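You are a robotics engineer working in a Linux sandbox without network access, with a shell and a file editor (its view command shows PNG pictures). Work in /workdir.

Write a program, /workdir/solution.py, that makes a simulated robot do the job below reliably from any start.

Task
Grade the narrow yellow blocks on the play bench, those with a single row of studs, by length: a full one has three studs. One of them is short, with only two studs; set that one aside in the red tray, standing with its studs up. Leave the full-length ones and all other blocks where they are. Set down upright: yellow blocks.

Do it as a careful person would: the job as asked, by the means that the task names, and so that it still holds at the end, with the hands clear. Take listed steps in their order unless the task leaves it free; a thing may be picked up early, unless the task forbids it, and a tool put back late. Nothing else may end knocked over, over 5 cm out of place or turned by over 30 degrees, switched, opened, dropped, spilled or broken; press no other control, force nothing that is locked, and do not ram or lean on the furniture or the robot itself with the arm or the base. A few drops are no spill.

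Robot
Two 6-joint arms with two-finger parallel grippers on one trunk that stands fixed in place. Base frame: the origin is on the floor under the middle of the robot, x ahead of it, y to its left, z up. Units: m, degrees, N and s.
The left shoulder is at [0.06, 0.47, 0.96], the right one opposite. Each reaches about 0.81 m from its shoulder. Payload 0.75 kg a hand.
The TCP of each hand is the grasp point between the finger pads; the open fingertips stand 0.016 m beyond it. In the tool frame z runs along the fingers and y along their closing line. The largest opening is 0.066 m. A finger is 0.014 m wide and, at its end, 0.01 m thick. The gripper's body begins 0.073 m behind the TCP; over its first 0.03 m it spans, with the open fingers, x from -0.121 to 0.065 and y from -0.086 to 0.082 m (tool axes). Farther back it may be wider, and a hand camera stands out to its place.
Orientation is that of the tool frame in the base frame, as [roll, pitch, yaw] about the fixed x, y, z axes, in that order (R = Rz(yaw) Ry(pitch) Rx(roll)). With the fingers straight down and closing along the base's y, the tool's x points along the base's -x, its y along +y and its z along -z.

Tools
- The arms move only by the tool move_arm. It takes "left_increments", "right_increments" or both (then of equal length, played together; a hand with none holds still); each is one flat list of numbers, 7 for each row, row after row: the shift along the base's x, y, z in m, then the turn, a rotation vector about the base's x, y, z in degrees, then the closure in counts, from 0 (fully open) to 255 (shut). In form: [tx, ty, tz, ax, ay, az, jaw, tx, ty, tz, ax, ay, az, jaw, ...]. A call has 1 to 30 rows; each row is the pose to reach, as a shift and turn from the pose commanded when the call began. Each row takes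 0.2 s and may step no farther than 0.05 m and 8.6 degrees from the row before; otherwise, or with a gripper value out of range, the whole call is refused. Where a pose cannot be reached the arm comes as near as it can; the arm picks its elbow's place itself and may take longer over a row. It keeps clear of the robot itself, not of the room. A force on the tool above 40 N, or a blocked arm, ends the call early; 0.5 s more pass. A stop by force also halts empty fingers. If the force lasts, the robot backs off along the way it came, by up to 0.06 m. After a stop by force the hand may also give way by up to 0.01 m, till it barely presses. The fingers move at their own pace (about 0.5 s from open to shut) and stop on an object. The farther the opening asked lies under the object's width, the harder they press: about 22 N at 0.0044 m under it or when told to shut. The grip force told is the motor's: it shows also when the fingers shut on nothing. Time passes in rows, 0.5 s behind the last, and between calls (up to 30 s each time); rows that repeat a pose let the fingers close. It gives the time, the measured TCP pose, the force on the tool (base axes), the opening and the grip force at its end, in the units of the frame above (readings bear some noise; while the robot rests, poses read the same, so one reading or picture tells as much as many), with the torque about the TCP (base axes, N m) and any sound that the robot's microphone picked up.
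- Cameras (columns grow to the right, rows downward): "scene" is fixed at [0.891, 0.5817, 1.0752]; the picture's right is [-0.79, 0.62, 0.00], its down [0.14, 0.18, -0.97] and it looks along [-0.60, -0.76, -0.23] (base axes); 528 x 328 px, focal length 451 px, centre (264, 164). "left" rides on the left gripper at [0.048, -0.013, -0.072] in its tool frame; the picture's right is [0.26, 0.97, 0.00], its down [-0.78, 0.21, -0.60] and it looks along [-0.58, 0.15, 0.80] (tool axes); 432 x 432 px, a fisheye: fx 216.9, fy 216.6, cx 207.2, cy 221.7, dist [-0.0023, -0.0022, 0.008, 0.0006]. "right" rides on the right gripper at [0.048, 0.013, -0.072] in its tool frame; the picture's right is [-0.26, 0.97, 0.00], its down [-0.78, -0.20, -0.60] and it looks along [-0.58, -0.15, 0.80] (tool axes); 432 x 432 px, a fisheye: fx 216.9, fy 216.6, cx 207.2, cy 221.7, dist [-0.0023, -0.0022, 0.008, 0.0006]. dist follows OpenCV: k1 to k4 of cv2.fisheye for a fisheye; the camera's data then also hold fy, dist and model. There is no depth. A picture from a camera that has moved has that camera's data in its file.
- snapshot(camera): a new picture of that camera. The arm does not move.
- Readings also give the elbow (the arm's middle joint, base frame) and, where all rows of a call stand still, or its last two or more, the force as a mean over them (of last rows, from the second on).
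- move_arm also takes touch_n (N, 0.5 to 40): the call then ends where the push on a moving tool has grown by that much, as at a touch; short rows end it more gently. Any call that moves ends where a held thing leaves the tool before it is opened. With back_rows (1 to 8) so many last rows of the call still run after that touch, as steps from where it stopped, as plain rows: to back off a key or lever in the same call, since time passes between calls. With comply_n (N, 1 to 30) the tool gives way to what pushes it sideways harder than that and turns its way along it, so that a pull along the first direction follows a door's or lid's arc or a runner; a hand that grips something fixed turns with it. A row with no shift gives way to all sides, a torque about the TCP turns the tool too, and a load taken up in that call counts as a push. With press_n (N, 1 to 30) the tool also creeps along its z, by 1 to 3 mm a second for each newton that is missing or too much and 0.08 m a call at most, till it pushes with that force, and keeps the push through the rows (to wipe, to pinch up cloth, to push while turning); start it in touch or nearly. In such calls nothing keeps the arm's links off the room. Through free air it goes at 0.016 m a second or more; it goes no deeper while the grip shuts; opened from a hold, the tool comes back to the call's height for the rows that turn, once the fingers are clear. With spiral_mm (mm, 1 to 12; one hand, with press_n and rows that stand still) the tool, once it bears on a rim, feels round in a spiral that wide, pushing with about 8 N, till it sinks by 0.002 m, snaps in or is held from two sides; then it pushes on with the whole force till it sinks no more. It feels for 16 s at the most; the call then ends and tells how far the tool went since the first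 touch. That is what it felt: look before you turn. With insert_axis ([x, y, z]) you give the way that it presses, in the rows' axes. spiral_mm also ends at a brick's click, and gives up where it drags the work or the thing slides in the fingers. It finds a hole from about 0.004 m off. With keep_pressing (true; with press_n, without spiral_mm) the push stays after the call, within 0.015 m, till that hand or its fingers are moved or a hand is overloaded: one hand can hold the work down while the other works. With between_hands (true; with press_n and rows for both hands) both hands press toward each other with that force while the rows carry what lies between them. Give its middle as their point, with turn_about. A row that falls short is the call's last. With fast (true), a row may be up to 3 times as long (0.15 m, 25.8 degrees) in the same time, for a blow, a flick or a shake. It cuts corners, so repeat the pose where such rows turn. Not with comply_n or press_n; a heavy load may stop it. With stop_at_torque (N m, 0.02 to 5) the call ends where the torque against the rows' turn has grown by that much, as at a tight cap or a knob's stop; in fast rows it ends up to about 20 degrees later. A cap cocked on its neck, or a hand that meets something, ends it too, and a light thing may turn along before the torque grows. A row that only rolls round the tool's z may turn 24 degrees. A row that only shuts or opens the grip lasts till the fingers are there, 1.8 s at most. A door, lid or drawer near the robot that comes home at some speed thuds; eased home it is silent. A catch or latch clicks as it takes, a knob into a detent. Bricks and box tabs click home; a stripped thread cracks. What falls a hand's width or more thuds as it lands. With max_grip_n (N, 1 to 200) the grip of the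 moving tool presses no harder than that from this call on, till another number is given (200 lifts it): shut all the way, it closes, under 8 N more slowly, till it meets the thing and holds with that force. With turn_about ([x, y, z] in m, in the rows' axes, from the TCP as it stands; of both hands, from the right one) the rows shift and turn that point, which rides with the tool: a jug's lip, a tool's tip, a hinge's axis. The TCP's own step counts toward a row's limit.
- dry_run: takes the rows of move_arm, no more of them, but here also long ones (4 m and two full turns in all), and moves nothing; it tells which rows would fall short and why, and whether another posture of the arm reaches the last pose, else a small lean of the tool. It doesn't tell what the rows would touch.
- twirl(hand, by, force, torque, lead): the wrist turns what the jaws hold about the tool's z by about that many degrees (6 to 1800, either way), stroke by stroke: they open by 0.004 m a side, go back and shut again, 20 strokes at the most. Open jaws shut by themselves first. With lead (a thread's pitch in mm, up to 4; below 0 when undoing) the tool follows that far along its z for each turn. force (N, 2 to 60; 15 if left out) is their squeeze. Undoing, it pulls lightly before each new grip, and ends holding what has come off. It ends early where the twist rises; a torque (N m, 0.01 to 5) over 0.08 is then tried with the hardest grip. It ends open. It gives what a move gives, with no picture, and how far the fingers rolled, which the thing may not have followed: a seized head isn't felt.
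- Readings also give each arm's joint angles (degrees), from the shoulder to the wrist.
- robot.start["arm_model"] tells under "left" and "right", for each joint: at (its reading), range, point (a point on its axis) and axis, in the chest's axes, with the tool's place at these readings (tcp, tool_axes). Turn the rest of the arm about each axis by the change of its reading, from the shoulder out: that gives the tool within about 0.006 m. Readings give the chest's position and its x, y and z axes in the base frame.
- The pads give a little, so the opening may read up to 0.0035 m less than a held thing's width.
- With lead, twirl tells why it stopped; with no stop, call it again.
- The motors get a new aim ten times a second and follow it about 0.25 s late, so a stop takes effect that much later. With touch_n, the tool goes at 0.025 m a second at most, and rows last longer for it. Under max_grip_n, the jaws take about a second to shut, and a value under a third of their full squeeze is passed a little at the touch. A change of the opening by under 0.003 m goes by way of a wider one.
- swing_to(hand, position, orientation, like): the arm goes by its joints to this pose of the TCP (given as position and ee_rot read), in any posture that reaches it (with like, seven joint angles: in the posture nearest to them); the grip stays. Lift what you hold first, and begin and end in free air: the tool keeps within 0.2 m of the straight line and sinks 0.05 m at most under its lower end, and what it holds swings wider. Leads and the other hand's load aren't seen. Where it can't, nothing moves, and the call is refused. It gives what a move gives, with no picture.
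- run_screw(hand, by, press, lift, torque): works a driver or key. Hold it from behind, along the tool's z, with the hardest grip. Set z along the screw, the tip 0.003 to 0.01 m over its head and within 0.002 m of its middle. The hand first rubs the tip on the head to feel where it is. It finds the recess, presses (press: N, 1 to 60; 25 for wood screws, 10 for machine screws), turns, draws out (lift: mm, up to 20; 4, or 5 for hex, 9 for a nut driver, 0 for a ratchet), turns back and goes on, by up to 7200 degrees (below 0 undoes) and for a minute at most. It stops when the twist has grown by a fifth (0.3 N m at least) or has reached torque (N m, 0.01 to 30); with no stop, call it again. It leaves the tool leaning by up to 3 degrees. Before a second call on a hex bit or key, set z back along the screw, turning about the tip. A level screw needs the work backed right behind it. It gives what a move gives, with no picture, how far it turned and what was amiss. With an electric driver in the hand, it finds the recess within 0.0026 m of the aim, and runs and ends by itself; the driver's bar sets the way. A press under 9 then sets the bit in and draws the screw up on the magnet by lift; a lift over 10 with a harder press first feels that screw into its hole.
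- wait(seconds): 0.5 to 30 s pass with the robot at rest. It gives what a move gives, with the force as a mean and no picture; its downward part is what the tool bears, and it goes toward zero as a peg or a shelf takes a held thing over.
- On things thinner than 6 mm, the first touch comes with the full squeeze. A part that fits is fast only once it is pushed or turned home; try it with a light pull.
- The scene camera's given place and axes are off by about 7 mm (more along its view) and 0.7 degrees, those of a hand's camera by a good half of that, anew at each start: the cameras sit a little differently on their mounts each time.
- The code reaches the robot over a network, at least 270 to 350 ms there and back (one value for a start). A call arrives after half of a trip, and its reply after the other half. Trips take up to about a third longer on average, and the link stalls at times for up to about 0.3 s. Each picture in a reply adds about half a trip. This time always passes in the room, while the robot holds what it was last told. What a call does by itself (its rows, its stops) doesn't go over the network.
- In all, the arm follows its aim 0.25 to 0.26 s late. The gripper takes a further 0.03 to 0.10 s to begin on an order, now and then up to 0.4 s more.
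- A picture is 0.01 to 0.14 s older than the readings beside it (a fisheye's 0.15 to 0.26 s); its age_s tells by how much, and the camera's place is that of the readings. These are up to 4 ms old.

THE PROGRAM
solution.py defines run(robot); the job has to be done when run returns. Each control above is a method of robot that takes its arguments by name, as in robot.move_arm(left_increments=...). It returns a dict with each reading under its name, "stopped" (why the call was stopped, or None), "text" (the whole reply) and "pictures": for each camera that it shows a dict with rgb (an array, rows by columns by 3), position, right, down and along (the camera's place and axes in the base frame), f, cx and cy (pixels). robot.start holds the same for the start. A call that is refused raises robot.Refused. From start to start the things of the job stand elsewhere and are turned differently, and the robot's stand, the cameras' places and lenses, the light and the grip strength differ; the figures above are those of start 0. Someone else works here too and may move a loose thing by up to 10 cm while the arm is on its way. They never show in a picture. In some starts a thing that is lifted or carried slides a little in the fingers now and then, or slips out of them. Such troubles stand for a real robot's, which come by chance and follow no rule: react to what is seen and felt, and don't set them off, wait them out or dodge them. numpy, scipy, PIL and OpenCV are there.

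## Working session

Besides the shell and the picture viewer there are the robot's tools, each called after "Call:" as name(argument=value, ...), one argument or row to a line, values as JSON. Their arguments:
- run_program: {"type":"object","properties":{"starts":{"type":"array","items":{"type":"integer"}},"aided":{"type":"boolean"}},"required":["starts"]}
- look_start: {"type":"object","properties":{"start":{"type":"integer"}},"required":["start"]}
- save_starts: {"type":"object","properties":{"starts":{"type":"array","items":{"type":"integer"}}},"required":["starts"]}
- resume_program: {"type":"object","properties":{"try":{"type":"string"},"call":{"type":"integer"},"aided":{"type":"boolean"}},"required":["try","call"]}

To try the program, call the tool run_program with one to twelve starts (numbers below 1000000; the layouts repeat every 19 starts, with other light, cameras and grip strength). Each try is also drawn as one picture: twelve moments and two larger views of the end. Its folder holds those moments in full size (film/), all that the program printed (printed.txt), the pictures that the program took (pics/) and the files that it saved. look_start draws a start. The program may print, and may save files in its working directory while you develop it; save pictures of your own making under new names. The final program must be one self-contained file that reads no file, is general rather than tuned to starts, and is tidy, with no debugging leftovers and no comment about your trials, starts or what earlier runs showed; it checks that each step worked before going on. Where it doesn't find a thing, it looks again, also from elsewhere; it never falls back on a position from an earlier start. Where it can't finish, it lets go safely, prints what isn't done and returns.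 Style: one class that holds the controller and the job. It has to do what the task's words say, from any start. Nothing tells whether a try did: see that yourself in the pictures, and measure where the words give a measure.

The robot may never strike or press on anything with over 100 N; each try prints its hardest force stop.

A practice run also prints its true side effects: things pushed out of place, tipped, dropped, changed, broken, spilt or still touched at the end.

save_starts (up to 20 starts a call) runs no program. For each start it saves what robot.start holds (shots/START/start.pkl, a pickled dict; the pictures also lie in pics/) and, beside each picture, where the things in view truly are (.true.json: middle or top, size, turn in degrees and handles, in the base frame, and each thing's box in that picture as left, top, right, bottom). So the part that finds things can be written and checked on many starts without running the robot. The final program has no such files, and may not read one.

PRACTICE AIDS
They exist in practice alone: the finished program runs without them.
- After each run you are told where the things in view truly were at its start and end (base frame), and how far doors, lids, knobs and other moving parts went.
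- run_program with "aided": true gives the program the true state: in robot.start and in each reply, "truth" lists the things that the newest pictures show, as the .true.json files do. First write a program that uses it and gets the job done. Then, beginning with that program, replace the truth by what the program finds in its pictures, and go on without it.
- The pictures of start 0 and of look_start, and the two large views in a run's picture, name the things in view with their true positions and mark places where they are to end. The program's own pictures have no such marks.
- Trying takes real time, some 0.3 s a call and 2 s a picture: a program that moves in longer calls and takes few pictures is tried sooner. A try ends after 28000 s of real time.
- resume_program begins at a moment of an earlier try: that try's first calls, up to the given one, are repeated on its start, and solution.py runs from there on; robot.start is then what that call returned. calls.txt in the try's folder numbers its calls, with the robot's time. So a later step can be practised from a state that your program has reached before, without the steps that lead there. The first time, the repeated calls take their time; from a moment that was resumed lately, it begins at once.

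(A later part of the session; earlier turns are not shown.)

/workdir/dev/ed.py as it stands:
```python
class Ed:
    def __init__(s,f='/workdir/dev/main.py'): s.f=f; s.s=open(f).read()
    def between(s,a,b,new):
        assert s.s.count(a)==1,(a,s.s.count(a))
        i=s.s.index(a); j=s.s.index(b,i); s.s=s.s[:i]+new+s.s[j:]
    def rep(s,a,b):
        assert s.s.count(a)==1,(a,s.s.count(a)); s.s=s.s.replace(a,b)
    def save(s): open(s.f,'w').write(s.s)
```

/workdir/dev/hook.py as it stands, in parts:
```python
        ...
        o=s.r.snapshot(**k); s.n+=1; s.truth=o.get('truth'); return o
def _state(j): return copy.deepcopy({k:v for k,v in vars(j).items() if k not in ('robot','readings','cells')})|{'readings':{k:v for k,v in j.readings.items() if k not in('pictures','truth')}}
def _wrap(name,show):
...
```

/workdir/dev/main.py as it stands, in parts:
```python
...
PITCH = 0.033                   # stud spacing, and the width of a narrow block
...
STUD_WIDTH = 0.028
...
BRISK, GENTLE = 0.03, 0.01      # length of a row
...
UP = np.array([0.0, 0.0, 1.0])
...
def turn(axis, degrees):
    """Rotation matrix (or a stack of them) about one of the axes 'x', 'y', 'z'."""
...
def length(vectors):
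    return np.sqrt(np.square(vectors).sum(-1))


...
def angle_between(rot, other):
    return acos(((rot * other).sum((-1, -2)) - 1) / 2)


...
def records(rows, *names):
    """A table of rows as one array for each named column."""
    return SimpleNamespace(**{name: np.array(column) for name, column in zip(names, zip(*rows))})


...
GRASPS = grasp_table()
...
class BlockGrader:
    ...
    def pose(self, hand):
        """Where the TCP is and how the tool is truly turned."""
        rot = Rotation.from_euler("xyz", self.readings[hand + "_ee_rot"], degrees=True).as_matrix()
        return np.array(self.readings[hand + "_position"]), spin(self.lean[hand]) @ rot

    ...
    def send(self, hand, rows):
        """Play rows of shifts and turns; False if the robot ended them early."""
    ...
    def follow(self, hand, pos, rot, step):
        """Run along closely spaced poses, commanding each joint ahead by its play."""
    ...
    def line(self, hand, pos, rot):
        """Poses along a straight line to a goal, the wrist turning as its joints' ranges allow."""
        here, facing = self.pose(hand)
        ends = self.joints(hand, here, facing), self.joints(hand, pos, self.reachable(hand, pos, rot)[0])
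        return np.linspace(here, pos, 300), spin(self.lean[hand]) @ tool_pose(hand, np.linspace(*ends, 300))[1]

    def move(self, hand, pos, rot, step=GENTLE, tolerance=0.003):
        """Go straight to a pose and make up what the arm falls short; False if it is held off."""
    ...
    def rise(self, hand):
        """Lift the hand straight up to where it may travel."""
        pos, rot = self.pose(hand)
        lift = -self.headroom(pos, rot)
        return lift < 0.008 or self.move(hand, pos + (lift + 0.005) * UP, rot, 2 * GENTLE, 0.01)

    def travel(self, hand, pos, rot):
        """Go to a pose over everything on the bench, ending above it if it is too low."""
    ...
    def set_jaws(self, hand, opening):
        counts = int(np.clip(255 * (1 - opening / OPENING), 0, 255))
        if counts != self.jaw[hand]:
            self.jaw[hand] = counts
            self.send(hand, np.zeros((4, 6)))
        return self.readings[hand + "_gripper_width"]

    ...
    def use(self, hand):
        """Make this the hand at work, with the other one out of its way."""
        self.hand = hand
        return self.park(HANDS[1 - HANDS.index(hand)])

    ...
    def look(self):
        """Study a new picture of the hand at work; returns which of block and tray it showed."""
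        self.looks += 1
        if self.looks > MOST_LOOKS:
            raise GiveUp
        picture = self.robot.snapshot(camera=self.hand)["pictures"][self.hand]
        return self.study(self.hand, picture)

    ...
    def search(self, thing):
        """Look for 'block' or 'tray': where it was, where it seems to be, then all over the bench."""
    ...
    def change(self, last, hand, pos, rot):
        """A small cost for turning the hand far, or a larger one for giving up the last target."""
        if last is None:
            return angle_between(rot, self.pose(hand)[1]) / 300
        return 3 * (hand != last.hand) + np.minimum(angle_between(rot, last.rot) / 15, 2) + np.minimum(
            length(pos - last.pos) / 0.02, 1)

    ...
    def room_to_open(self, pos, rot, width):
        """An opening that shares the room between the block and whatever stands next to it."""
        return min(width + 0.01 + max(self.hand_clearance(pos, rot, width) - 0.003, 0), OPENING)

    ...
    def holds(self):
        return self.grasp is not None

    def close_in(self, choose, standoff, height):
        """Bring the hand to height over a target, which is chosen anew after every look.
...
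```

Call:
run_program(
  starts=[3,6,10,11,15,16,17,18],
  aided=true,
)

```text
start 3: the program crashed; ended at 237 s after 56 calls; force stops 0; side effects: none; picture: runs/010_start3/film.png
truly, at the start (base frame, m): two-stud block middle [0.422, -0.089, 0.789], turned -108.0 degrees; tray red top [0.476, 0.199, 0.764], turned 43.0 degrees; sorting tray middle [0.476, 0.199, 0.785], turned 43.0 degrees; three-stud block middle [0.505, -0.29, 0.789], turned -90.0 degrees; eight-stud block middle [0.685, -0.157, 0.789], turned -102.0 degrees; square block middle [0.691, -0.024, 0.789], turned -42.0 degrees; sorting tray middle [0.705, 0.19, 0.785], turned -91.0 degrees; three-stud block middle [0.476, -0.46, 0.776], turned -90.0 degrees; square block middle [0.677, -0.291, 0.789], turned -53.0 degrees
truly, at the end (base frame, m): two-stud block middle [0.422, -0.089, 0.789], turned -108.0 degrees; tray red top [0.476, 0.199, 0.764], turned 43.0 degrees; three-stud block middle [0.476, -0.46, 0.776], turned -90.0 degrees; three-stud block middle [0.505, -0.29, 0.789], turned -90.0 degrees; sorting tray middle [0.476, 0.199, 0.785], turned 43.0 degrees
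truly, parts that move: left bench drawer slides from 0 (shut) to 360 (open) mm: 0 at the start, 0 to 0 on the way, 0 at the end; middle bench drawer slides from 0 (shut) to 360 (open) mm: 0 at the start, 0 to 0 on the way, 0 at the end
TOUCH right seen z 756.9 tips at contact 761.6 diff 4.7 tilt 7 mount [0 -1 -0] cost 213 [780 778 778 778]
Not done: the short yellow block does not stand in the red tray; the hand could not be brought into place.
Traceback (most recent call last):
  File "solution.py", line 1124, in run
    open('trace.txt','w').write('\n'.join(_OUT)+'\n'); pickle.dump(_LOG,open('log.pkl','wb'))
                                                       ~~~~~~~~~~~^^^^^^^^^^^^^^^^^^^^^^^^^^^
AttributeError: Can't get local object '_before.<locals>.work'

start 6: the program crashed; ended at 67 s after 18 calls; force stops 0; side effects: none; picture: runs/010_start6/film.png
truly, at the start (base frame, m): two-stud block middle [0.404, -0.152, 0.789], turned 31.0 degrees; tray red top [0.386, 0.146, 0.764], turned -144.0 degrees; sorting tray middle [0.386, 0.146, 0.785], turned -144.0 degrees; three-stud block middle [0.455, -0.34, 0.789], turned -90.0 degrees; sorting tray middle [0.655, 0.14, 0.785], turned -91.0 degrees; left bench drawer middle [0.523, 0.095, 0.632], slid to 0.0 (shut 0.0, open 0.36); square block middle [0.641, -0.074, 0.789], turned -42.0 degrees; eight-stud block middle [0.635, -0.207, 0.789], turned -102.0 degrees; square block middle [0.627, -0.341, 0.789], turned -53.0 degrees; three-stud block middle [0.426, -0.51, 0.776], turned -90.0 degrees
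truly, at the end (base frame, m): two-stud block middle [0.404, -0.152, 0.789], turned 31.0 degrees; tray red top [0.386, 0.146, 0.764], turned -144.0 degrees; three-stud block middle [0.426, -0.51, 0.776], turned -90.0 degrees; three-stud block middle [0.455, -0.34, 0.789], turned -90.0 degrees; sorting tray middle [0.386, 0.146, 0.785], turned -144.0 degrees; square block middle [0.627, -0.341, 0.789], turned -53.0 degrees
truly, parts that move: left bench drawer slides from 0 (shut) to 360 (open) mm: 0 at the start, 0 to 0 on the way, 0 at the end
TOUCH right seen z 754.1 tips at contact 758.7 diff 4.6 tilt 0 mount [-1 1 -2] cost 82 [778 775 775 775 775]
Not done: the short yellow block does not stand in the red tray; the job took too many tries.
Traceback (most recent call last):
  File "solution.py", line 1124, in run
    open('trace.txt','w').write('\n'.join(_OUT)+'\n'); pickle.dump(_LOG,open('log.pkl','wb'))
                                                       ~~~~~~~~~~~^^^^^^^^^^^^^^^^^^^^^^^^^^^
AttributeError: Can't get local object '_before.<locals>.work'

start 10: the program crashed; ended at 63 s after 20 calls; force stops 0; side effects: none; picture: runs/010_start10/film.png
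truly, at the start (base frame, m): two-stud block middle [0.453, -0.063, 0.789], turned 84.0 degrees; tray red top [0.377, 0.106, 0.764], turned 73.0 degrees; three-stud block middle [0.455, -0.29, 0.789], turned -90.0 degrees; sorting tray middle [0.377, 0.106, 0.785], turned 73.0 degrees; eight-stud block middle [0.635, -0.157, 0.789], turned -102.0 degrees; square block middle [0.641, -0.024, 0.789], turned -42.0 degrees; square block middle [0.627, -0.291, 0.789], turned -53.0 degrees; sorting tray middle [0.655, 0.19, 0.785], turned -91.0 degrees; three-stud block middle [0.75, -0.162, 0.789], turned -127.0 degrees; three-stud block middle [0.426, -0.46, 0.776], turned -90.0 degrees; square block middle [0.749, -0.032, 0.789], turned -70.0 degrees; two-stud block middle [0.643, -0.395, 0.776], turned -92.0 degrees; two-stud block middle [0.747, -0.264, 0.789], turned -90.0 degrees
truly, at the end (base frame, m): two-stud block middle [0.453, -0.063, 0.789], turned 84.0 degrees; tray red top [0.377, 0.106, 0.764], turned 73.0 degrees; three-stud block middle [0.426, -0.46, 0.776], turned -90.0 degrees; three-stud block middle [0.455, -0.29, 0.789], turned -90.0 degrees; square block middle [0.632, -0.516, 0.789], turned -42.0 degrees
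TOUCH right seen z 755.2 tips at contact 757.7 diff 2.5 tilt 23 mount [-4 -1 10] cost 86 [780 775 775 775]
Not done: the short yellow block does not stand in the red tray; the job took too many tries.
Traceback (most recent call last):
  File "solution.py", line 1124, in run
    open('trace.txt','w').write('\n'.join(_OUT)+'\n'); pickle.dump(_LOG,open('log.pkl','wb'))
                                                       ~~~~~~~~~~~^^^^^^^^^^^^^^^^^^^^^^^^^^^
AttributeError: Can't get local object '_before.<locals>.work'

start 11: the program crashed; ended at 67 s after 22 calls; force stops 0; side effects: none; picture: runs/010_start11/film.png
truly, at the start (base frame, m): two-stud block middle [0.524, -0.016, 0.789], turned 11.0 degrees; tray red top [0.435, 0.122, 0.764], turned -92.0 degrees; three-stud block middle [0.505, -0.24, 0.789], turned -90.0 degrees; sorting tray middle [0.435, 0.122, 0.785], turned -92.0 degrees; eight-stud block middle [0.685, -0.107, 0.789], turned -102.0 degrees; square block middle [0.677, -0.241, 0.789], turned -53.0 degrees; three-stud block middle [0.476, -0.41, 0.776], turned -90.0 degrees; square block middle [0.691, 0.026, 0.789], turned -42.0 degrees; two-stud block middle [0.693, -0.345, 0.776], turned -92.0 degrees; middle bench drawer middle [0.573, -0.34, 0.632], slid to 0.0 (shut 0.0, open 0.36); three-stud block middle [0.8, -0.112, 0.789], turned -127.0 degrees; two-stud block middle [0.797, -0.215, 0.789], turned -90.0 degrees
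truly, at the end (base frame, m): two-stud block middle [0.524, -0.016, 0.789], turned 11.0 degrees; tray red top [0.436, 0.123, 0.764], turned -92.0 degrees; three-stud block middle [0.476, -0.41, 0.776], turned -90.0 degrees; three-stud block middle [0.505, -0.24, 0.789], turned -90.0 degrees
truly, parts that move: middle bench drawer slides from 0 (shut) to 360 (open) mm: 0 at the start, 0 to 0 on the way, 0 at the end; left bench drawer slides from 0 (shut) to 360 (open) mm: 0 at the start, 0 to 0 on the way, 0 at the end
TOUCH right seen z 757.4 tips at contact 784.5 diff 27.2 tilt 38 mount [-7 -1 10] cost 53 [804 802 802 802 802]
Not done: the short yellow block does not stand in the red tray; the job took too many tries.
Traceback (most recent call last):
  File "solution.py", line 1124, in run
    open('trace.txt','w').write('\n'.join(_OUT)+'\n'); pickle.dump(_LOG,open('log.pkl','wb'))
                                                       ~~~~~~~~~~~^^^^^^^^^^^^^^^^^^^^^^^^^^^
AttributeError: Can't get local object '_before.<locals>.work'

start 15: the program crashed; ended at 66 s after 18 calls; force stops 0; side effects: none; picture: runs/010_start15/film.png
truly, at the start (base frame, m): two-stud block middle [0.435, -0.141, 0.789], turned -10.0 degrees; tray red top [0.373, 0.024, 0.764], turned -42.0 degrees; three-stud block middle [0.405, -0.34, 0.789], turned -90.0 degrees; square block middle [0.577, -0.341, 0.789], turned -53.0 degrees; eight-stud block middle [0.585, -0.207, 0.789], turned -102.0 degrees; sorting tray middle [0.373, 0.024, 0.785], turned -42.0 degrees; three-stud block middle [0.376, -0.51, 0.776], turned -90.0 degrees; two-stud block middle [0.593, -0.445, 0.776], turned -92.0 degrees; two-stud block middle [0.697, -0.314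, 0.789], turned -90.0 degrees; square block middle [0.591, -0.074, 0.789], turned -42.0 degrees; three-stud block middle [0.7, -0.212, 0.789], turned -127.0 degrees; square block middle [0.582, -0.566, 0.789], turned -42.0 degrees; three-stud block middle [0.699, -0.425, 0.776], turned -118.0 degrees; square block middle [0.699, -0.082, 0.789], turned -70.0 degrees; eight-stud block middle [0.703, -0.564, 0.789], turned -46.0 degrees; sorting tray middle [0.605, 0.14, 0.785], turned -91.0 degrees
truly, at the end (base frame, m): two-stud block middle [0.435, -0.141, 0.789], turned -10.0 degrees; tray red top [0.373, 0.024, 0.764], turned -42.0 degrees; three-stud block middle [0.376, -0.51, 0.776], turned -90.0 degrees; three-stud block middle [0.405, -0.34, 0.789], turned -90.0 degrees; square block middle [0.577, -0.341, 0.789], turned -53.0 degrees; square block middle [0.582, -0.566, 0.789], turned -42.0 degrees; two-stud block middle [0.593, -0.445, 0.776], turned -92.0 degrees
TOUCH right seen z 761.7 tips at contact 762.5 diff 0.8 tilt 7 mount [-5 -4 3] cost 82 [782 779 779 779 779]
Not done: the short yellow block does not stand in the red tray; the job took too many tries.
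Traceback (most recent call last):
  File "solution.py", line 1124, in run
    open('trace.txt','w').write('\n'.join(_OUT)+'\n'); pickle.dump(_LOG,open('log.pkl','wb'))
                                                       ~~~~~~~~~~~^^^^^^^^^^^^^^^^^^^^^^^^^^^
AttributeError: Can't get local object '_before.<locals>.work'

start 16: the program crashed; ended at 85 s after 22 calls; force stops 0; side effects: none; picture: runs/010_start16/film.png
truly, at the start (base frame, m): two-stud block middle [0.432, -0.108, 0.789], turned -61.0 degrees; tray red top [0.386, 0.146, 0.764], turned 142.0 degrees; sorting tray middle [0.386, 0.146, 0.785], turned 142.0 degrees; three-stud block middle [0.455, -0.29, 0.789], turned -90.0 degrees; sorting tray middle [0.655, 0.19, 0.785], turned -91.0 degrees
truly, at the end (base frame, m): two-stud block middle [0.506, -0.135, 0.789], turned -64.0 degrees; tray red top [0.386, 0.146, 0.764], turned 142.0 degrees; three-stud block middle [0.426, -0.46, 0.776], turned -90.0 degrees; three-stud block middle [0.455, -0.29, 0.789], turned -90.0 degrees; sorting tray middle [0.386, 0.146, 0.785], turned 142.0 degrees; square block middle [0.632, -0.516, 0.789], turned -42.0 degrees
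truly, parts that move: left bench drawer slides from 0 (shut) to 360 (open) mm: 0 at the start, 0 to 0 on the way, 0 at the end; middle bench drawer slides from 0 (shut) to 360 (open) mm: 0 at the start, 0 to 0 on the way, 0 at the end
TOUCH right seen z 759.9 tips at contact 763.4 diff 3.5 tilt 30 mount [-5 1 1] cost 86 [783 782 782 782]
Not done: the short yellow block does not stand in the red tray; the job took too many tries.
Traceback (most recent call last):
  File "solution.py", line 1124, in run
    open('trace.txt','w').write('\n'.join(_OUT)+'\n'); pickle.dump(_LOG,open('log.pkl','wb'))
                                                       ~~~~~~~~~~~^^^^^^^^^^^^^^^^^^^^^^^^^^^
AttributeError: Can't get local object '_before.<locals>.work'

start 17: the program crashed; ended at 74 s after 19 calls; force stops 0; side effects: none; picture: runs/010_start17/film.png
truly, at the start (base frame, m): two-stud block middle [0.49, -0.088, 0.789], turned 66.0 degrees; tray red top [0.4, 0.162, 0.764], turned 56.0 degrees; sorting tray middle [0.4, 0.162, 0.785], turned 56.0 degrees; three-stud block middle [0.455, -0.29, 0.789], turned -90.0 degrees; eight-stud block middle [0.635, -0.157, 0.789], turned -102.0 degrees; square block middle [0.641, -0.024, 0.789], turned -42.0 degrees; square block middle [0.627, -0.291, 0.789], turned -53.0 degrees
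truly, at the end (base frame, m): two-stud block middle [0.49, -0.088, 0.789], turned 66.0 degrees; tray red top [0.4, 0.162, 0.764], turned 56.0 degrees; three-stud block middle [0.426, -0.46, 0.776], turned -90.0 degrees; three-stud block middle [0.455, -0.29, 0.789], turned -90.0 degrees; sorting tray middle [0.4, 0.162, 0.785], turned 56.0 degrees; square block middle [0.632, -0.516, 0.789], turned -42.0 degrees
TOUCH right seen z 754.8 tips at contact 758.9 diff 4.2 tilt 15 mount [2 2 3] cost 128 [781 779 776 776]
Not done: the short yellow block does not stand in the red tray; the job took too many tries.
Traceback (most recent call last):
  File "solution.py", line 1124, in run
    open('trace.txt','w').write('\n'.join(_OUT)+'\n'); pickle.dump(_LOG,open('log.pkl','wb'))
                                                       ~~~~~~~~~~~^^^^^^^^^^^^^^^^^^^^^^^^^^^
AttributeError: Can't get local object '_before.<locals>.work'

start 18: the program crashed; ended at 152 s after 38 calls; force stops 0; side effects: none; picture: runs/010_start18/film.png
truly, at the start (base frame, m): two-stud block middle [0.462, -0.18, 0.789], turned -66.0 degrees; tray red top [0.391, -0.001, 0.764], turned -26.0 degrees; three-stud block middle [0.405, -0.34, 0.789], turned -90.0 degrees; sorting tray middle [0.391, -0.001, 0.785], turned -26.0 degrees; square block middle [0.577, -0.341, 0.789], turned -53.0 degrees; three-stud block middle [0.376, -0.51, 0.776], turned -90.0 degrees; eight-stud block middle [0.585, -0.207, 0.789], turned -102.0 degrees; two-stud block middle [0.593, -0.445, 0.776], turned -92.0 degrees; square block middle [0.591, -0.074, 0.789], turned -42.0 degrees; sorting tray middle [0.605, 0.14, 0.785], turned -91.0 degrees; two-stud block middle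 [0.697, -0.314, 0.789], turned -90.0 degrees; square block middle [0.582, -0.566, 0.789], turned -42.0 degrees; three-stud block middle [0.7, -0.212, 0.789], turned -127.0 degrees; three-stud block middle [0.699, -0.425, 0.776], turned -118.0 degrees; square block middle [0.699, -0.082, 0.789], turned -70.0 degrees; eight-stud block middle [0.703, -0.564, 0.789], turned -46.0 degrees
truly, at the end (base frame, m): two-stud block middle [0.51, -0.099, 0.789], turned -71.0 degrees; tray red top [0.391, -0.001, 0.764], turned -26.0 degrees; three-stud block middle [0.376, -0.51, 0.776], turned -90.0 degrees; three-stud block middle [0.405, -0.34, 0.789], turned -90.0 degrees; square block middle [0.577, -0.341, 0.789], turned -53.0 degrees; square block middle [0.582, -0.566, 0.789], turned -42.0 degrees; two-stud block middle [0.593, -0.445, 0.776], turned -92.0 degrees
TOUCH right seen z 755.3 tips at contact 774.2 diff 18.9 tilt 7 mount [8 -1 -9] cost 72 [795 794 793]
Not done: the short yellow block does not stand in the red tray; the job took too many tries.
Traceback (most recent call last):
  File "solution.py", line 1124, in run
    open('trace.txt','w').write('\n'.join(_OUT)+'\n'); pickle.dump(_LOG,open('log.pkl','wb'))
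                                                       ~~~~~~~~~~~^^^^^^^^^^^^^^^^^^^^^^^^^^^
AttributeError: Can't get local object '_before.<locals>.work'
```

```bash
cd /workdir; for s in 3 11 18; do echo == $s; grep -v '^study\|add_hint\|   #' runs/010_start$s/trace.txt | cut -c1-150 | tail -42; done
```

```text
== 3
spot_block none (7.7s)
spot_tray upright [471 204 761] yaw 43 c4 o0.99 f1.00 b0.82 s102 lean[1.3 0.0] ERR[-5 5] -0 tilt None 
spot_block none (1.7s)
spot_block upright [424 -87 752] yaw 71 c7 o0.98 f1.00 b1.00 s55 lean[1.7 2.4] ERR[2 2] -1 tilt 0 (1.6s)
search == True (2.5s)
choose_grasp hand=right needs=block cost=3.3[0 0 27] [424 -87 779] tilt -7 roll -0 yaw 71 gap 30 (6.3s)
spot_block upright [426 -87 752] yaw 71 c10 o0.97 f1.00 b1.00 s62 lean[0.9 -0.1] ERR[4 2] -1 tilt 0 (1.6s)
choose_grasp hand=right needs=block cost=3.4[0 0 27] [426 -87 779] tilt -7 roll -0 yaw 71 gap 30 (4.5s)
spot_block upright [424 -87 753] yaw 71 c11 o0.98 f1.00 b1.00 s81 lean[0.3 1.9] ERR[2 2] -1 tilt 0 (2.1s)
choose_grasp hand=right needs=block cost=7.0[0 0 27] [424 -87 780] tilt -22 roll -0 yaw -109 gap 13 (5.2s)
spot_block upright [417 -90 747] yaw 72 c13 o0.97 f1.00 b1.00 s59 lean[-0.2 0.1] ERR[-5 -1] 0 tilt 0 (1.6s)
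choose_grasp hand=right needs=block cost=4.2[0 0 27] [417 -90 774] tilt -22 roll 0 yaw -108 gap 25 (5.3s)
unmoved_block used 
spot_block upright [417 -88 748] yaw 73 c78 o0.93 f0.96 b0.96 s81 lean[-0.8 -0.4] ERR[-5 1] 1 tilt 0 (2.3s)
choose_grasp hand=left needs=block cost=14.6[18 0 29] [423 -71 777] tilt -32 roll -3 yaw 75 gap 10 (5.6s)
spot_tray upright [476 197 760] yaw 42 c32 o0.97 f0.99 b0.37 s116 lean[-1.4 -1.5] ERR[0 -2] -1 tilt None 
spot_block upright [421 -92 751] yaw 70 c61 o0.94 f0.97 b0.91 s64 lean[0.3 -0.9] ERR[-1 -3] -2 tilt 0 (1.6s)
choose_grasp hand=left needs=block cost=8.0[18 0 29] [427 -75 780] tilt -33 roll -5 yaw 74 gap 20 (5.7s)
spot_block none (3.1s)
spot_block upright [423 -89 756] yaw 71 c7 o0.98 f1.00 b1.00 s61 lean[0.6 1.5] ERR[1 -0] -1 tilt 0 (1.7s)
search == True (2.4s)
choose_grasp hand=right needs=block cost=3.2[0 0 27] [423 -89 783] tilt -7 roll 0 yaw 71 gap 30 (4.4s)
spot_block upright [424 -88 756] yaw 70 c8 o0.97 f1.00 b1.00 s61 lean[0.6 0.1] ERR[2 1] -2 tilt 0 (1.6s)
choose_grasp hand=right needs=block cost=3.3[0 0 27] [424 -88 783] tilt -7 roll 0 yaw 70 gap 30 (5.8s)
spot_block upright [424 -88 756] yaw 72 c13 o0.98 f1.00 b1.00 s81 lean[-0.7 0.3] ERR[2 1] -0 tilt 0 (2.1s)
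choose_grasp hand=right needs=block cost=9.1[-18 0 29] [418 -106 785] tilt -7 roll 0 yaw -108 gap 19 (5.7s)
spot_block upright [418 -93 750] yaw 71 c15 o0.97 f0.99 b1.00 s58 lean[-0.7 -0.1] ERR[-4 -4] -1 tilt 0 (2.1s)
choose_grasp hand=right needs=block cost=3.9[0 0 27] [418 -93 777] tilt -7 roll 0 yaw -109 gap 30 (5.1s)
spot_block upright [419 -90 753] yaw 72 c66 o0.95 f0.98 b0.98 s83 lean[0.3 -0.8] ERR[-3 -1] -0 tilt 0 (2.2s)
spot_block upright [424 -88 756] yaw 71 c6 o0.98 f1.00 b1.00 s54 lean[1.0 0.3] ERR[2 1] -1 tilt 0 (2.1s)
search == True (2.9s)
choose_grasp hand=right needs=block cost=3.2[0 0 27] [424 -88 783] tilt -7 roll -0 yaw 71 gap 30 (6.5s)
spot_block upright [424 -87 756] yaw 70 c9 o0.97 f1.00 b1.00 s60 lean[0.7 -0.0] ERR[2 2] -2 tilt 0 (1.7s)
choose_grasp hand=right needs=block cost=3.2[0 0 27] [424 -87 783] tilt -7 roll 0 yaw 70 gap 30 (6.5s)
spot_block upright [424 -89 757] yaw 72 c13 o0.98 f1.00 b1.00 s80 lean[-1.4 0.3] ERR[2 -0] -0 tilt 0 
choose_grasp hand=right needs=block cost=3.3[0 0 27] [424 -89 784] tilt -7 roll 0 yaw 72 gap 30 (4.2s)
== 11
spot_tray upright [441 135 771] yaw 90 c20 o0.98 f1.00 b0.71 s109 lean[1.2 0.0] ERR[6 13] 2 tilt None 
spot_block none (7.4s)
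spot_tray upright [429 119 765] yaw 84 c5 o0.99 f1.00 b0.86 s102 lean[-0.1 0.7] ERR[-6 -3] -4 tilt None 
spot_block none (1.6s)
spot_tray upright [437 113 756] yaw 88 c63 o0.96 f0.97 b0.58 s136 lean[-1.8 1.1] ERR[2 -9] 0 tilt None 
spot_block upright [525 -14 755] yaw 10 c12 o0.97 f1.00 b1.00 s58 lean[1.4 1.6] ERR[1 2] -1 tilt 0 (1.6s)
search == True (2.8s)
choose_grasp hand=right needs=block cost=23.8[16 0 58] [541 -12 813] tilt 38 roll -0 yaw 10 gap 11 (3.4s)
spot_tray upright [436 123 763] yaw 87 c42 o0.98 f0.99 b0.47 s136 lean[0.4 0.4] ERR[1 1] -1 tilt None 
spot_block upright [525 -12 758] yaw 11 c17 o0.97 f0.99 b0.97 s69 lean[-0.2 1.4] ERR[1 4] 0 tilt 0 (2.1s)
choose_grasp hand=right needs=block cost=23.0[16 0 58] [541 -9 816] tilt 38 roll 0 yaw 11 gap 15 (3.2s)
spot_tray upright [442 128 755] yaw 88 c24 o0.98 f1.00 b0.37 s97 lean[1.4 -0.5] ERR[7 6] -0 tilt None 
spot_block upright [523 -13 757] yaw 11 c20 o0.98 f1.00 b0.78 s92 lean[0.3 2.3] ERR[-1 3] 0 tilt 0 (2.4s)
choose_grasp hand=right needs=block cost=22.9[16 0 58] [539 -10 815] tilt 38 roll -0 yaw 11 gap 14 (2.6s)
== 18
spot_tray upright [392 -0 764] yaw 154 c19 o0.98 f1.00 b0.83 s107 lean[-0.6 0.0] ERR[1 1] -0 tilt None 
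spot_block upright [457 -181 760] yaw 116 c8 o0.96 f1.00 b1.00 s40 lean[-0.5 0.6] ERR[-5 -1] 2 tilt 0 (3.2s)
spot_tray upright [399 16 760] yaw 151 c10 o0.99 f1.00 b0.88 s141 lean[-1.1 -2.0] ERR[8 17] -3 tilt None 
spot_block none (2.1s)
spot_block upright [461 -178 759] yaw 116 c6 o0.98 f1.00 b1.00 s57 lean[-0.0 0.4] ERR[-1 2] 2 tilt 0 
search == True (2.1s)
choose_grasp hand=right needs=block cost=0.3[0 0 27] [461 -178 786] tilt 7 roll 0 yaw 116 gap 29 (4.6s)
spot_tray upright [383 -3 772] yaw 155 c51 o0.96 f0.99 b0.82 s101 lean[3.2 -0.4] ERR[-8 -2] 1 tilt None 
spot_block upright [498 -109 759] yaw 112 c13 o0.97 f1.00 b0.82 s58 lean[-3.8 0.1] ERR[-12 -10] 3 tilt 0 (1.7s)
choose_grasp hand=right needs=block cost=7.2[0 0 37] [498 -109 796] tilt 15 roll 0 yaw 112 gap 11 (5.0s)
spot_tray upright [390 -2 767] yaw 157 c39 o0.97 f0.99 b0.65 s110 lean[0.0 -0.9] ERR[-1 -1] 3 tilt None 
spot_block upright [507 -100 760] yaw 113 c14 o0.97 f1.00 b1.00 s57 lean[-3.8 0.1] ERR[-3 -1] 4 tilt 0 (2.1s)
choose_grasp hand=right needs=block cost=20.6[-18 0 37] [514 -116 797] tilt -7 roll -2 yaw 113 gap 7 (3.8s)
spot_tray upright [390 -2 764] yaw 156 c18 o0.99 f1.00 b0.56 s128 lean[0.9 -0.8] ERR[-1 -1] 2 tilt None 
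spot_block upright [506 -99 760] yaw 112 c17 o0.97 f1.00 b1.00 s56 lean[-1.8 0.8] ERR[-4 0] 3 tilt 0 
choose_grasp hand=right needs=block cost=22.9[0 0 44] [506 -99 804] tilt -0 roll 1 yaw -68 gap 7 (3.9s)
spot_tray upright [393 -6 763] yaw 156 c8 o0.99 f1.00 b0.47 s159 lean[0.2 -0.2] ERR[2 -5] 2 tilt None 
spot_block upright [508 -91 757] yaw 111 c15 o0.96 f0.99 b1.00 s50 lean[4.0 1.5] ERR[-2 8] 2 tilt 0 
choose_grasp hand=right needs=block cost=11.7[0 0 37] [508 -91 794] tilt -8 roll 1 yaw -69 gap 8 (5.5s)
spot_tray upright [391 -6 761] yaw 156 c19 o0.99 f1.00 b0.45 s180 lean[-0.5 0.1] ERR[0 -5] 2 tilt None 
spot_block upright [509 -96 753] yaw 111 c25 o0.97 f0.99 b0.99 s69 lean[3.4 2.5] ERR[-1 3] 2 tilt 0 
choose_grasp hand=right needs=block cost=10.2[0 0 37] [509 -96 790] tilt 15 roll 0 yaw 111 gap 10 (3.7s)
spot_tray upright [389 -1 763] yaw 157 c89 o0.94 f0.97 b0.60 s114 lean[-1.7 -2.2] ERR[-2 -0] 3 tilt None 
spot_block upright [506 -98 760] yaw 113 c14 o0.97 f1.00 b1.00 s62 lean[-3.8 -1.3] ERR[-4 1] 4 tilt 0 (1.8s)
choose_grasp hand=right needs=block cost=19.4[-18 0 29] [513 -114 789] tilt 20 roll 6 yaw -65 gap 7 (5.3s)
spot_tray upright [391 -6 762] yaw 156 c7 o0.99 f1.00 b0.44 s156 lean[-1.2 -1.2] ERR[-0 -5] 2 tilt None 
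unmoved_block used 
spot_block upright [512 -98 755] yaw 111 c93 o0.70 f0.99 b0.95 s62 lean[1.0 -0.8] ERR[2 1] 2 tilt 0 (2.0s)
choose_grasp hand=right needs=block cost=12.1[0 0 37] [512 -98 792] tilt 6 roll 5 yaw -69 gap 9 (4.0s)
spot_tray upright [390 -7 761] yaw 156 c11 o0.99 f1.00 b0.44 s161 lean[-0.6 -0.5] ERR[-1 -6] 2 tilt None 
spot_block upright [511 -100 755] yaw 111 c7 o0.97 f0.99 b1.00 s74 lean[-0.5 -0.7] ERR[1 -1] 2 tilt 0 (1.9s)
choose_grasp hand=right needs=block cost=8.8[0 0 37] [511 -100 792] tilt 6 roll 4 yaw -68 gap 10 (5.6s)
```

```bash
cd /workdir; export OMP_NUM_THREADS=1; cat > dev/e3.py <<'E'
import sys; sys.path.insert(0,'/workdir/dev')
from ed import Ed
e=Ed()
e.rep('''        (0.0077, 0, 0.016), (0.0165, 0, -0.024), (0.0165, 0.017, -0.024),
        (-0.0013, 0, 0.016), (-0.009, 0, -0.024), (-0.009, 0.017, -0.024))])''','''        (0.008, 0, 0.013), (0.0168, 0, -0.027), (0.0168, 0.017, -0.027),
        (-0.001, 0, 0.013), (-0.0087, 0, -0.027), (-0.0087, 0.017, -0.027))])''')
e.between('    # Where there is little room beside the block','    return records(table','''    # Where there is little room beside the block: near an end, higher up, or by the studs.
    for x, z, width, cost in ((0.018, 0.029, PITCH, 3), (0, 0.037, PITCH, 3), (0.018, 0.037, PITCH, 6),
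                              (0.025, 0.029, PITCH, 8), (0, 0.044, PITCH, 8), (PITCH / 2, 0.059, STUD_WIDTH, 22)):
        table += [((end, 0, z), rot, width, cost) for rot in from_above for end in {x, -x}]
    table += [((0, 0, 0.059), rot, PITCH + STUD_WIDTH, 28) for rot in turn("z", 90) @ from_above]
''')
e.rep('''        self.looks = 0
''','''        self.misses = []                                    # tool poses at which a grasp has failed
        self.looks = 0
''')
e.between('    def change(self','    def choose_grasp','''    def change(self, last, hand, pos, rot):
        """A small cost for turning the hand far, or a larger one for giving up the last target."""
        if last is None:
            return angle_between(rot, self.pose(hand)[1]) / 300
        return last.firmness * (3 * (hand != last.hand) + np.minimum(angle_between(rot, last.rot) / 15, 2)
                                + np.minimum(length(pos - last.pos) / 0.02, 1))

    def repetition(self, pos, rot):
        """A cost for grasps like those that have failed."""
        return sum(15 * ((length(pos - miss.pos) < 0.015) & (np.abs(rot[..., 1] @ miss.rot[:, 1]) > 0.9))
                   for miss in self.misses)

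''')
e.rep('''self.change(last, hand, pos, rot) + GRASPS.cost)''','''self.change(last, hand, pos, rot) + self.repetition(pos, rot) + GRASPS.cost)''')
e.between('    def close_in(self','    def let_go','''    def close_in(self, choose, standoff, height):
        """Bring the hand to height over a target, which is chosen anew, and more firmly, after every look.

        A new target is first looked at from standoff back along the fingers.
        """
        target, close, carrying = None, False, self.holds()
        for _ in range(10):
            last, target = target, choose(target)
            if target is None:
                self.trouble = "no safe way to take the block on was found"
                return None
            target.firmness = min(3 * last.firmness, 27) if last else 2
            steady = (last is not None and last.hand == target.hand and length(last.pos - target.pos) < 0.03
                      and angle_between(last.rot, target.rot) < 16)
            pos, rot = self.pose(target.hand)
            if steady and close and length((pos - target.pos)[:2]) < 0.008 and angle_between(rot, target.rot) < 8:
                return target
            close = steady and self.move(target.hand, target.pos + height * UP, target.rot)
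            if not steady and self.use(target.hand):
                self.travel(target.hand, target.pos - standoff * target.rot[:, 2], target.rot)
            if self.holds() == carrying and not self.keep_up(target):
                if not self.search(target.needs):
                    return None
                target = None
            if self.holds() != carrying:
                return None
        self.trouble = "the hand could not be brought into place"
        return None

    def keep_up(self, target):
        """Look, and shift a target along with the thing it belongs to; False if that is gone or has been moved."""
        before = target.needs and getattr(self, target.needs)
        seen = self.look()
        if not before:
            return True
        drift = getattr(self, target.needs).place - before.place
        target.pos = target.pos + drift
        return target.needs in seen and length(drift[:2]) < 0.03

    def sink(self, pos, rot, stride):
        """Go down to a pose in strides; False, with the load taken off again, if something bears the hand."""
        hand, shortfall = self.hand, 0.0
        for _ in range(30):
            height = self.pose(hand)[0][2]
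            if height < pos[2] + 0.002:
                return True
            goal = np.append(pos[:2], max(height - stride, pos[2]))
            self.follow(hand, *self.line(hand, goal, rot), GENTLE)
            shortfall = max(shortfall + self.pose(hand)[0][2] - goal[2] - 0.001, 0)
            if shortfall > 0.002 + stride:
                self.send(hand, np.array([[0, 0, shortfall, 0, 0, 0]]))
                break
        return False

    def reach_round(self, target):
        """Lower the open fingers round the block, trying a little to either side if they are held off."""
        for aside in (0.0, 0.003, -0.003):
            goal = target.pos + aside * target.rot[:, 1]
            if aside:
                self.move(target.hand, self.pose(target.hand)[0] + 0.015 * UP, target.rot)
            if self.sink(goal, target.rot, 0.008) or self.pose(target.hand)[0][2] < goal[2] + 0.005:
                return True
        return False

    def pick_up(self, target):
        """Grip the block and lift it; True if it is then in the fingers."""
        hand, opening = target.hand, self.room_to_open(target.pos, target.rot, target.grasp.width)
        self.set_jaws(hand, opening)
        self.trouble, self.untouched = "the fingers did not close on the block", False
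        if not (self.reach_round(target) and -0.0045 < self.set_jaws(hand, 0.0) - target.grasp.width < 0.002):
            self.set_jaws(hand, opening)
            self.misses.append(target)
            return False
        self.grasp, self.taken_from = target.grasp, target
        self.rise(hand)
        return self.holds()

    def lower(self, target):
        """Lower the block till something bears it; False unless that is near the expected height."""
        if not self.move(self.hand, target.pos + 0.026 * UP, target.rot):
            return False
        pos, rot = self.pose(self.hand)
        return not self.sink(pos - 0.06 * UP, rot, 0.004) and self.holds()

''')
e.save()
E
python dev/e3.py; sed -i "s/if k not in ('robot','readings','cells')/if k not in ('robot','readings','cells','work')/" dev/hook.py; grep -n "def lower" -A12 dev/main.py
```

```text
1013:    def lower(self, target):
1014-        """Lower the block till something bears it; False unless that is near the expected height."""
1015-        if not self.move(self.hand, target.pos + 0.026 * UP, target.rot):
1016-            return False
1017-        pos, rot = self.pose(self.hand)
1018-        return not self.sink(pos - 0.06 * UP, rot, 0.004) and self.holds()
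1019-
1020-    def let_go(self):
1021-        width, self.grasp = self.grasp.width, None
1022-        self.set_jaws(self.hand, self.room_to_open(*self.pose(self.hand), width))
1023-        self.rise(self.hand)
1024-
1025-    def put_down(self):
```

```bash
cd /workdir; export OMP_NUM_THREADS=1; cat > dev/e4.py <<'E'
import sys; sys.path.insert(0,'/workdir/dev')
from ed import Ed
e=Ed()
e.rep('''        if not self.move(self.hand, target.pos + 0.026 * UP, target.rot):
            return False
        pos, rot''','''        self.trouble = "the block did not come to rest where it should"
        if not self.move(self.hand, target.pos + 0.026 * UP, target.rot):
            return False
        pos, rot''')
e.rep('''        hand, shortfall = self.hand, 0.0
        for _ in range(30):
            height = self.pose(hand)[0][2]
            if height < pos[2] + 0.002:
''','''        hand, shortfall, carrying = self.hand, 0.0, self.holds()
        for _ in range(30):
            height = self.pose(hand)[0][2]
            if height < pos[2] + 0.002 or self.holds() != carrying:
''')
e.save()
E
python dev/e4.py; cat dev/main.py dev/hook.py > solution.py; python -c "import solution"
```

```text
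(no output)
```

Call:
run_program(
  starts=[3,9,11,17,18],
  aided=true,
)

```text
start 3: the program ran to its end; ended at 271 s after 79 calls; force stops 0; side effects: none; picture: runs/011_start3/film.png
truly, at the start (base frame, m): two-stud block middle [0.422, -0.089, 0.789], turned -108.0 degrees; tray red top [0.476, 0.199, 0.764], turned 43.0 degrees; sorting tray middle [0.476, 0.199, 0.785], turned 43.0 degrees; three-stud block middle [0.505, -0.29, 0.789], turned -90.0 degrees; eight-stud block middle [0.685, -0.157, 0.789], turned -102.0 degrees; square block middle [0.691, -0.024, 0.789], turned -42.0 degrees; sorting tray middle [0.705, 0.19, 0.785], turned -91.0 degrees; three-stud block middle [0.476, -0.46, 0.776], turned -90.0 degrees; square block middle [0.677, -0.291, 0.789], turned -53.0 degrees
truly, at the end (base frame, m): two-stud block middle [0.475, 0.2, 0.793], turned -135.0 degrees; tray red top [0.475, 0.2, 0.764], turned 43.0 degrees; three-stud block middle [0.476, -0.46, 0.776], turned -90.0 degrees; three-stud block middle [0.505, -0.29, 0.789], turned -90.0 degrees; sorting tray middle [0.475, 0.2, 0.785], turned 43.0 degrees
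truly, parts that move: left bench drawer slides from 0 (shut) to 360 (open) mm: 0 at the start, 0 to 0 on the way, 0 at the end; middle bench drawer slides from 0 (shut) to 360 (open) mm: 0 at the start, 0 to 0 on the way, 0 at the end
Done: the short yellow block stands upright in the red tray.
calls 79 looks 14 clock 270.5 picks ['True', 'True'] lowers ['True', 'True'] stops 0

start 9: the program ran to its end; ended at 117 s after 41 calls; force stops 0; side effects: none; picture: runs/011_start9/film.png
truly, at the start (base frame, m): two-stud block middle [0.346, -0.14, 0.789], turned 170.0 degrees; tray red top [0.319, 0.072, 0.764], turned -102.0 degrees; sorting tray middle [0.319, 0.072, 0.785], turned -102.0 degrees; three-stud block middle [0.405, -0.29, 0.789], turned -90.0 degrees; square block middle [0.591, -0.024, 0.789], turned -42.0 degrees; sorting tray middle [0.605, 0.19, 0.785], turned -91.0 degrees; eight-stud block middle [0.585, -0.157, 0.789], turned -102.0 degrees
truly, at the end (base frame, m): two-stud block middle [0.312, 0.074, 0.793], turned -166.0 degrees; tray red top [0.318, 0.072, 0.764], turned -102.0 degrees; three-stud block middle [0.376, -0.46, 0.776], turned -90.0 degrees; three-stud block middle [0.405, -0.29, 0.789], turned -90.0 degrees; square block middle [0.582, -0.516, 0.789], turned -42.0 degrees; two-stud block middle [0.593, -0.395, 0.776], turned -92.0 degrees; square block middle [0.577, -0.291, 0.789], turned -53.0 degrees; eight-stud block middle [0.583, -0.64, 0.789], turned -47.0 degrees
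Done: the short yellow block stands upright in the red tray.
calls 41 looks 6 clock 116.6 picks ['True'] lowers ['True'] stops 0

start 11: the program ran to its end; ended at 114 s after 42 calls; force stops 0; side effects: none; picture: runs/011_start11/film.png
truly, at the start (base frame, m): two-stud block middle [0.524, -0.016, 0.789], turned 11.0 degrees; tray red top [0.435, 0.122, 0.764], turned -92.0 degrees; three-stud block middle [0.505, -0.24, 0.789], turned -90.0 degrees; sorting tray middle [0.435, 0.122, 0.785], turned -92.0 degrees; eight-stud block middle [0.685, -0.107, 0.789], turned -102.0 degrees; square block middle [0.677, -0.241, 0.789], turned -53.0 degrees; three-stud block middle [0.476, -0.41, 0.776], turned -90.0 degrees; square block middle [0.691, 0.026, 0.789], turned -42.0 degrees; two-stud block middle [0.693, -0.345, 0.776], turned -92.0 degrees; middle bench drawer middle [0.573, -0.34, 0.632], slid to 0.0 (shut 0.0, open 0.36); three-stud block middle [0.8, -0.112, 0.789], turned -127.0 degrees; two-stud block middle [0.797, -0.215, 0.789], turned -90.0 degrees
truly, at the end (base frame, m): two-stud block middle [0.434, 0.102, 0.793], turned 60.0 degrees; tray red top [0.435, 0.122, 0.764], turned -92.0 degrees; three-stud block middle [0.476, -0.41, 0.776], turned -90.0 degrees; three-stud block middle [0.505, -0.24, 0.789], turned -90.0 degrees
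truly, parts that move: middle bench drawer slides from 0 (shut) to 360 (open) mm: 0 at the start, 0 to 0 on the way, 0 at the end; left bench drawer slides from 0 (shut) to 360 (open) mm: 0 at the start, 0 to 0 on the way, 0 at the end
Done: the short yellow block stands upright in the red tray.
calls 42 looks 6 clock 113.7 picks ['True'] lowers ['True'] stops 0

start 17: the program ran to its end; ended at 225 s after 77 calls; force stops 0; side effects: none; picture: runs/011_start17/film.png
truly, at the start (base frame, m): two-stud block middle [0.49, -0.088, 0.789], turned 66.0 degrees; tray red top [0.4, 0.162, 0.764], turned 56.0 degrees; sorting tray middle [0.4, 0.162, 0.785], turned 56.0 degrees; three-stud block middle [0.455, -0.29, 0.789], turned -90.0 degrees; eight-stud block middle [0.635, -0.157, 0.789], turned -102.0 degrees; square block middle [0.641, -0.024, 0.789], turned -42.0 degrees; square block middle [0.627, -0.291, 0.789], turned -53.0 degrees
truly, at the end (base frame, m): two-stud block middle [0.401, 0.163, 0.793], turned 110.0 degrees; tray red top [0.4, 0.161, 0.764], turned 56.0 degrees; three-stud block middle [0.426, -0.46, 0.776], turned -90.0 degrees; three-stud block middle [0.455, -0.29, 0.789], turned -90.0 degrees; sorting tray middle [0.4, 0.161, 0.785], turned 56.0 degrees; square block middle [0.632, -0.516, 0.789], turned -42.0 degrees
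Done: the short yellow block stands upright in the red tray.
calls 77 looks 11 clock 224.8 picks ['True', 'True'] lowers ['True', 'True'] stops 0

start 18: the program ran to its end; ended at 118 s after 44 calls; force stops 0; side effects: none; picture: runs/011_start18/film.png
truly, at the start (base frame, m): two-stud block middle [0.462, -0.18, 0.789], turned -66.0 degrees; tray red top [0.391, -0.001, 0.764], turned -26.0 degrees; three-stud block middle [0.405, -0.34, 0.789], turned -90.0 degrees; sorting tray middle [0.391, -0.001, 0.785], turned -26.0 degrees; square block middle [0.577, -0.341, 0.789], turned -53.0 degrees; three-stud block middle [0.376, -0.51, 0.776], turned -90.0 degrees; eight-stud block middle [0.585, -0.207, 0.789], turned -102.0 degrees; two-stud block middle [0.593, -0.445, 0.776], turned -92.0 degrees; square block middle [0.591, -0.074, 0.789], turned -42.0 degrees; sorting tray middle [0.605, 0.14, 0.785], turned -91.0 degrees; two-stud block middle [0.697, -0.314, 0.789], turned -90.0 degrees; square block middle [0.582, -0.566, 0.789], turned -42.0 degrees; three-stud block middle [0.7, -0.212, 0.789], turned -127.0 degrees; three-stud block middle [0.699, -0.425, 0.776], turned -118.0 degrees; square block middle [0.699, -0.082, 0.789], turned -70.0 degrees; eight-stud block middle [0.703, -0.564, 0.789], turned -46.0 degrees
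truly, at the end (base frame, m): two-stud block middle [0.39, -0.003, 0.793], turned -62.0 degrees; tray red top [0.391, -0.001, 0.764], turned -26.0 degrees; three-stud block middle [0.376, -0.51, 0.776], turned -90.0 degrees; three-stud block middle [0.405, -0.34, 0.789], turned -90.0 degrees; square block middle [0.577, -0.341, 0.789], turned -53.0 degrees; square block middle [0.582, -0.566, 0.789], turned -42.0 degrees; two-stud block middle [0.593, -0.445, 0.776], turned -92.0 degrees
Done: the short yellow block stands upright in the red tray.
calls 44 looks 6 clock 118.0 picks ['True'] lowers ['True'] stops 0
```

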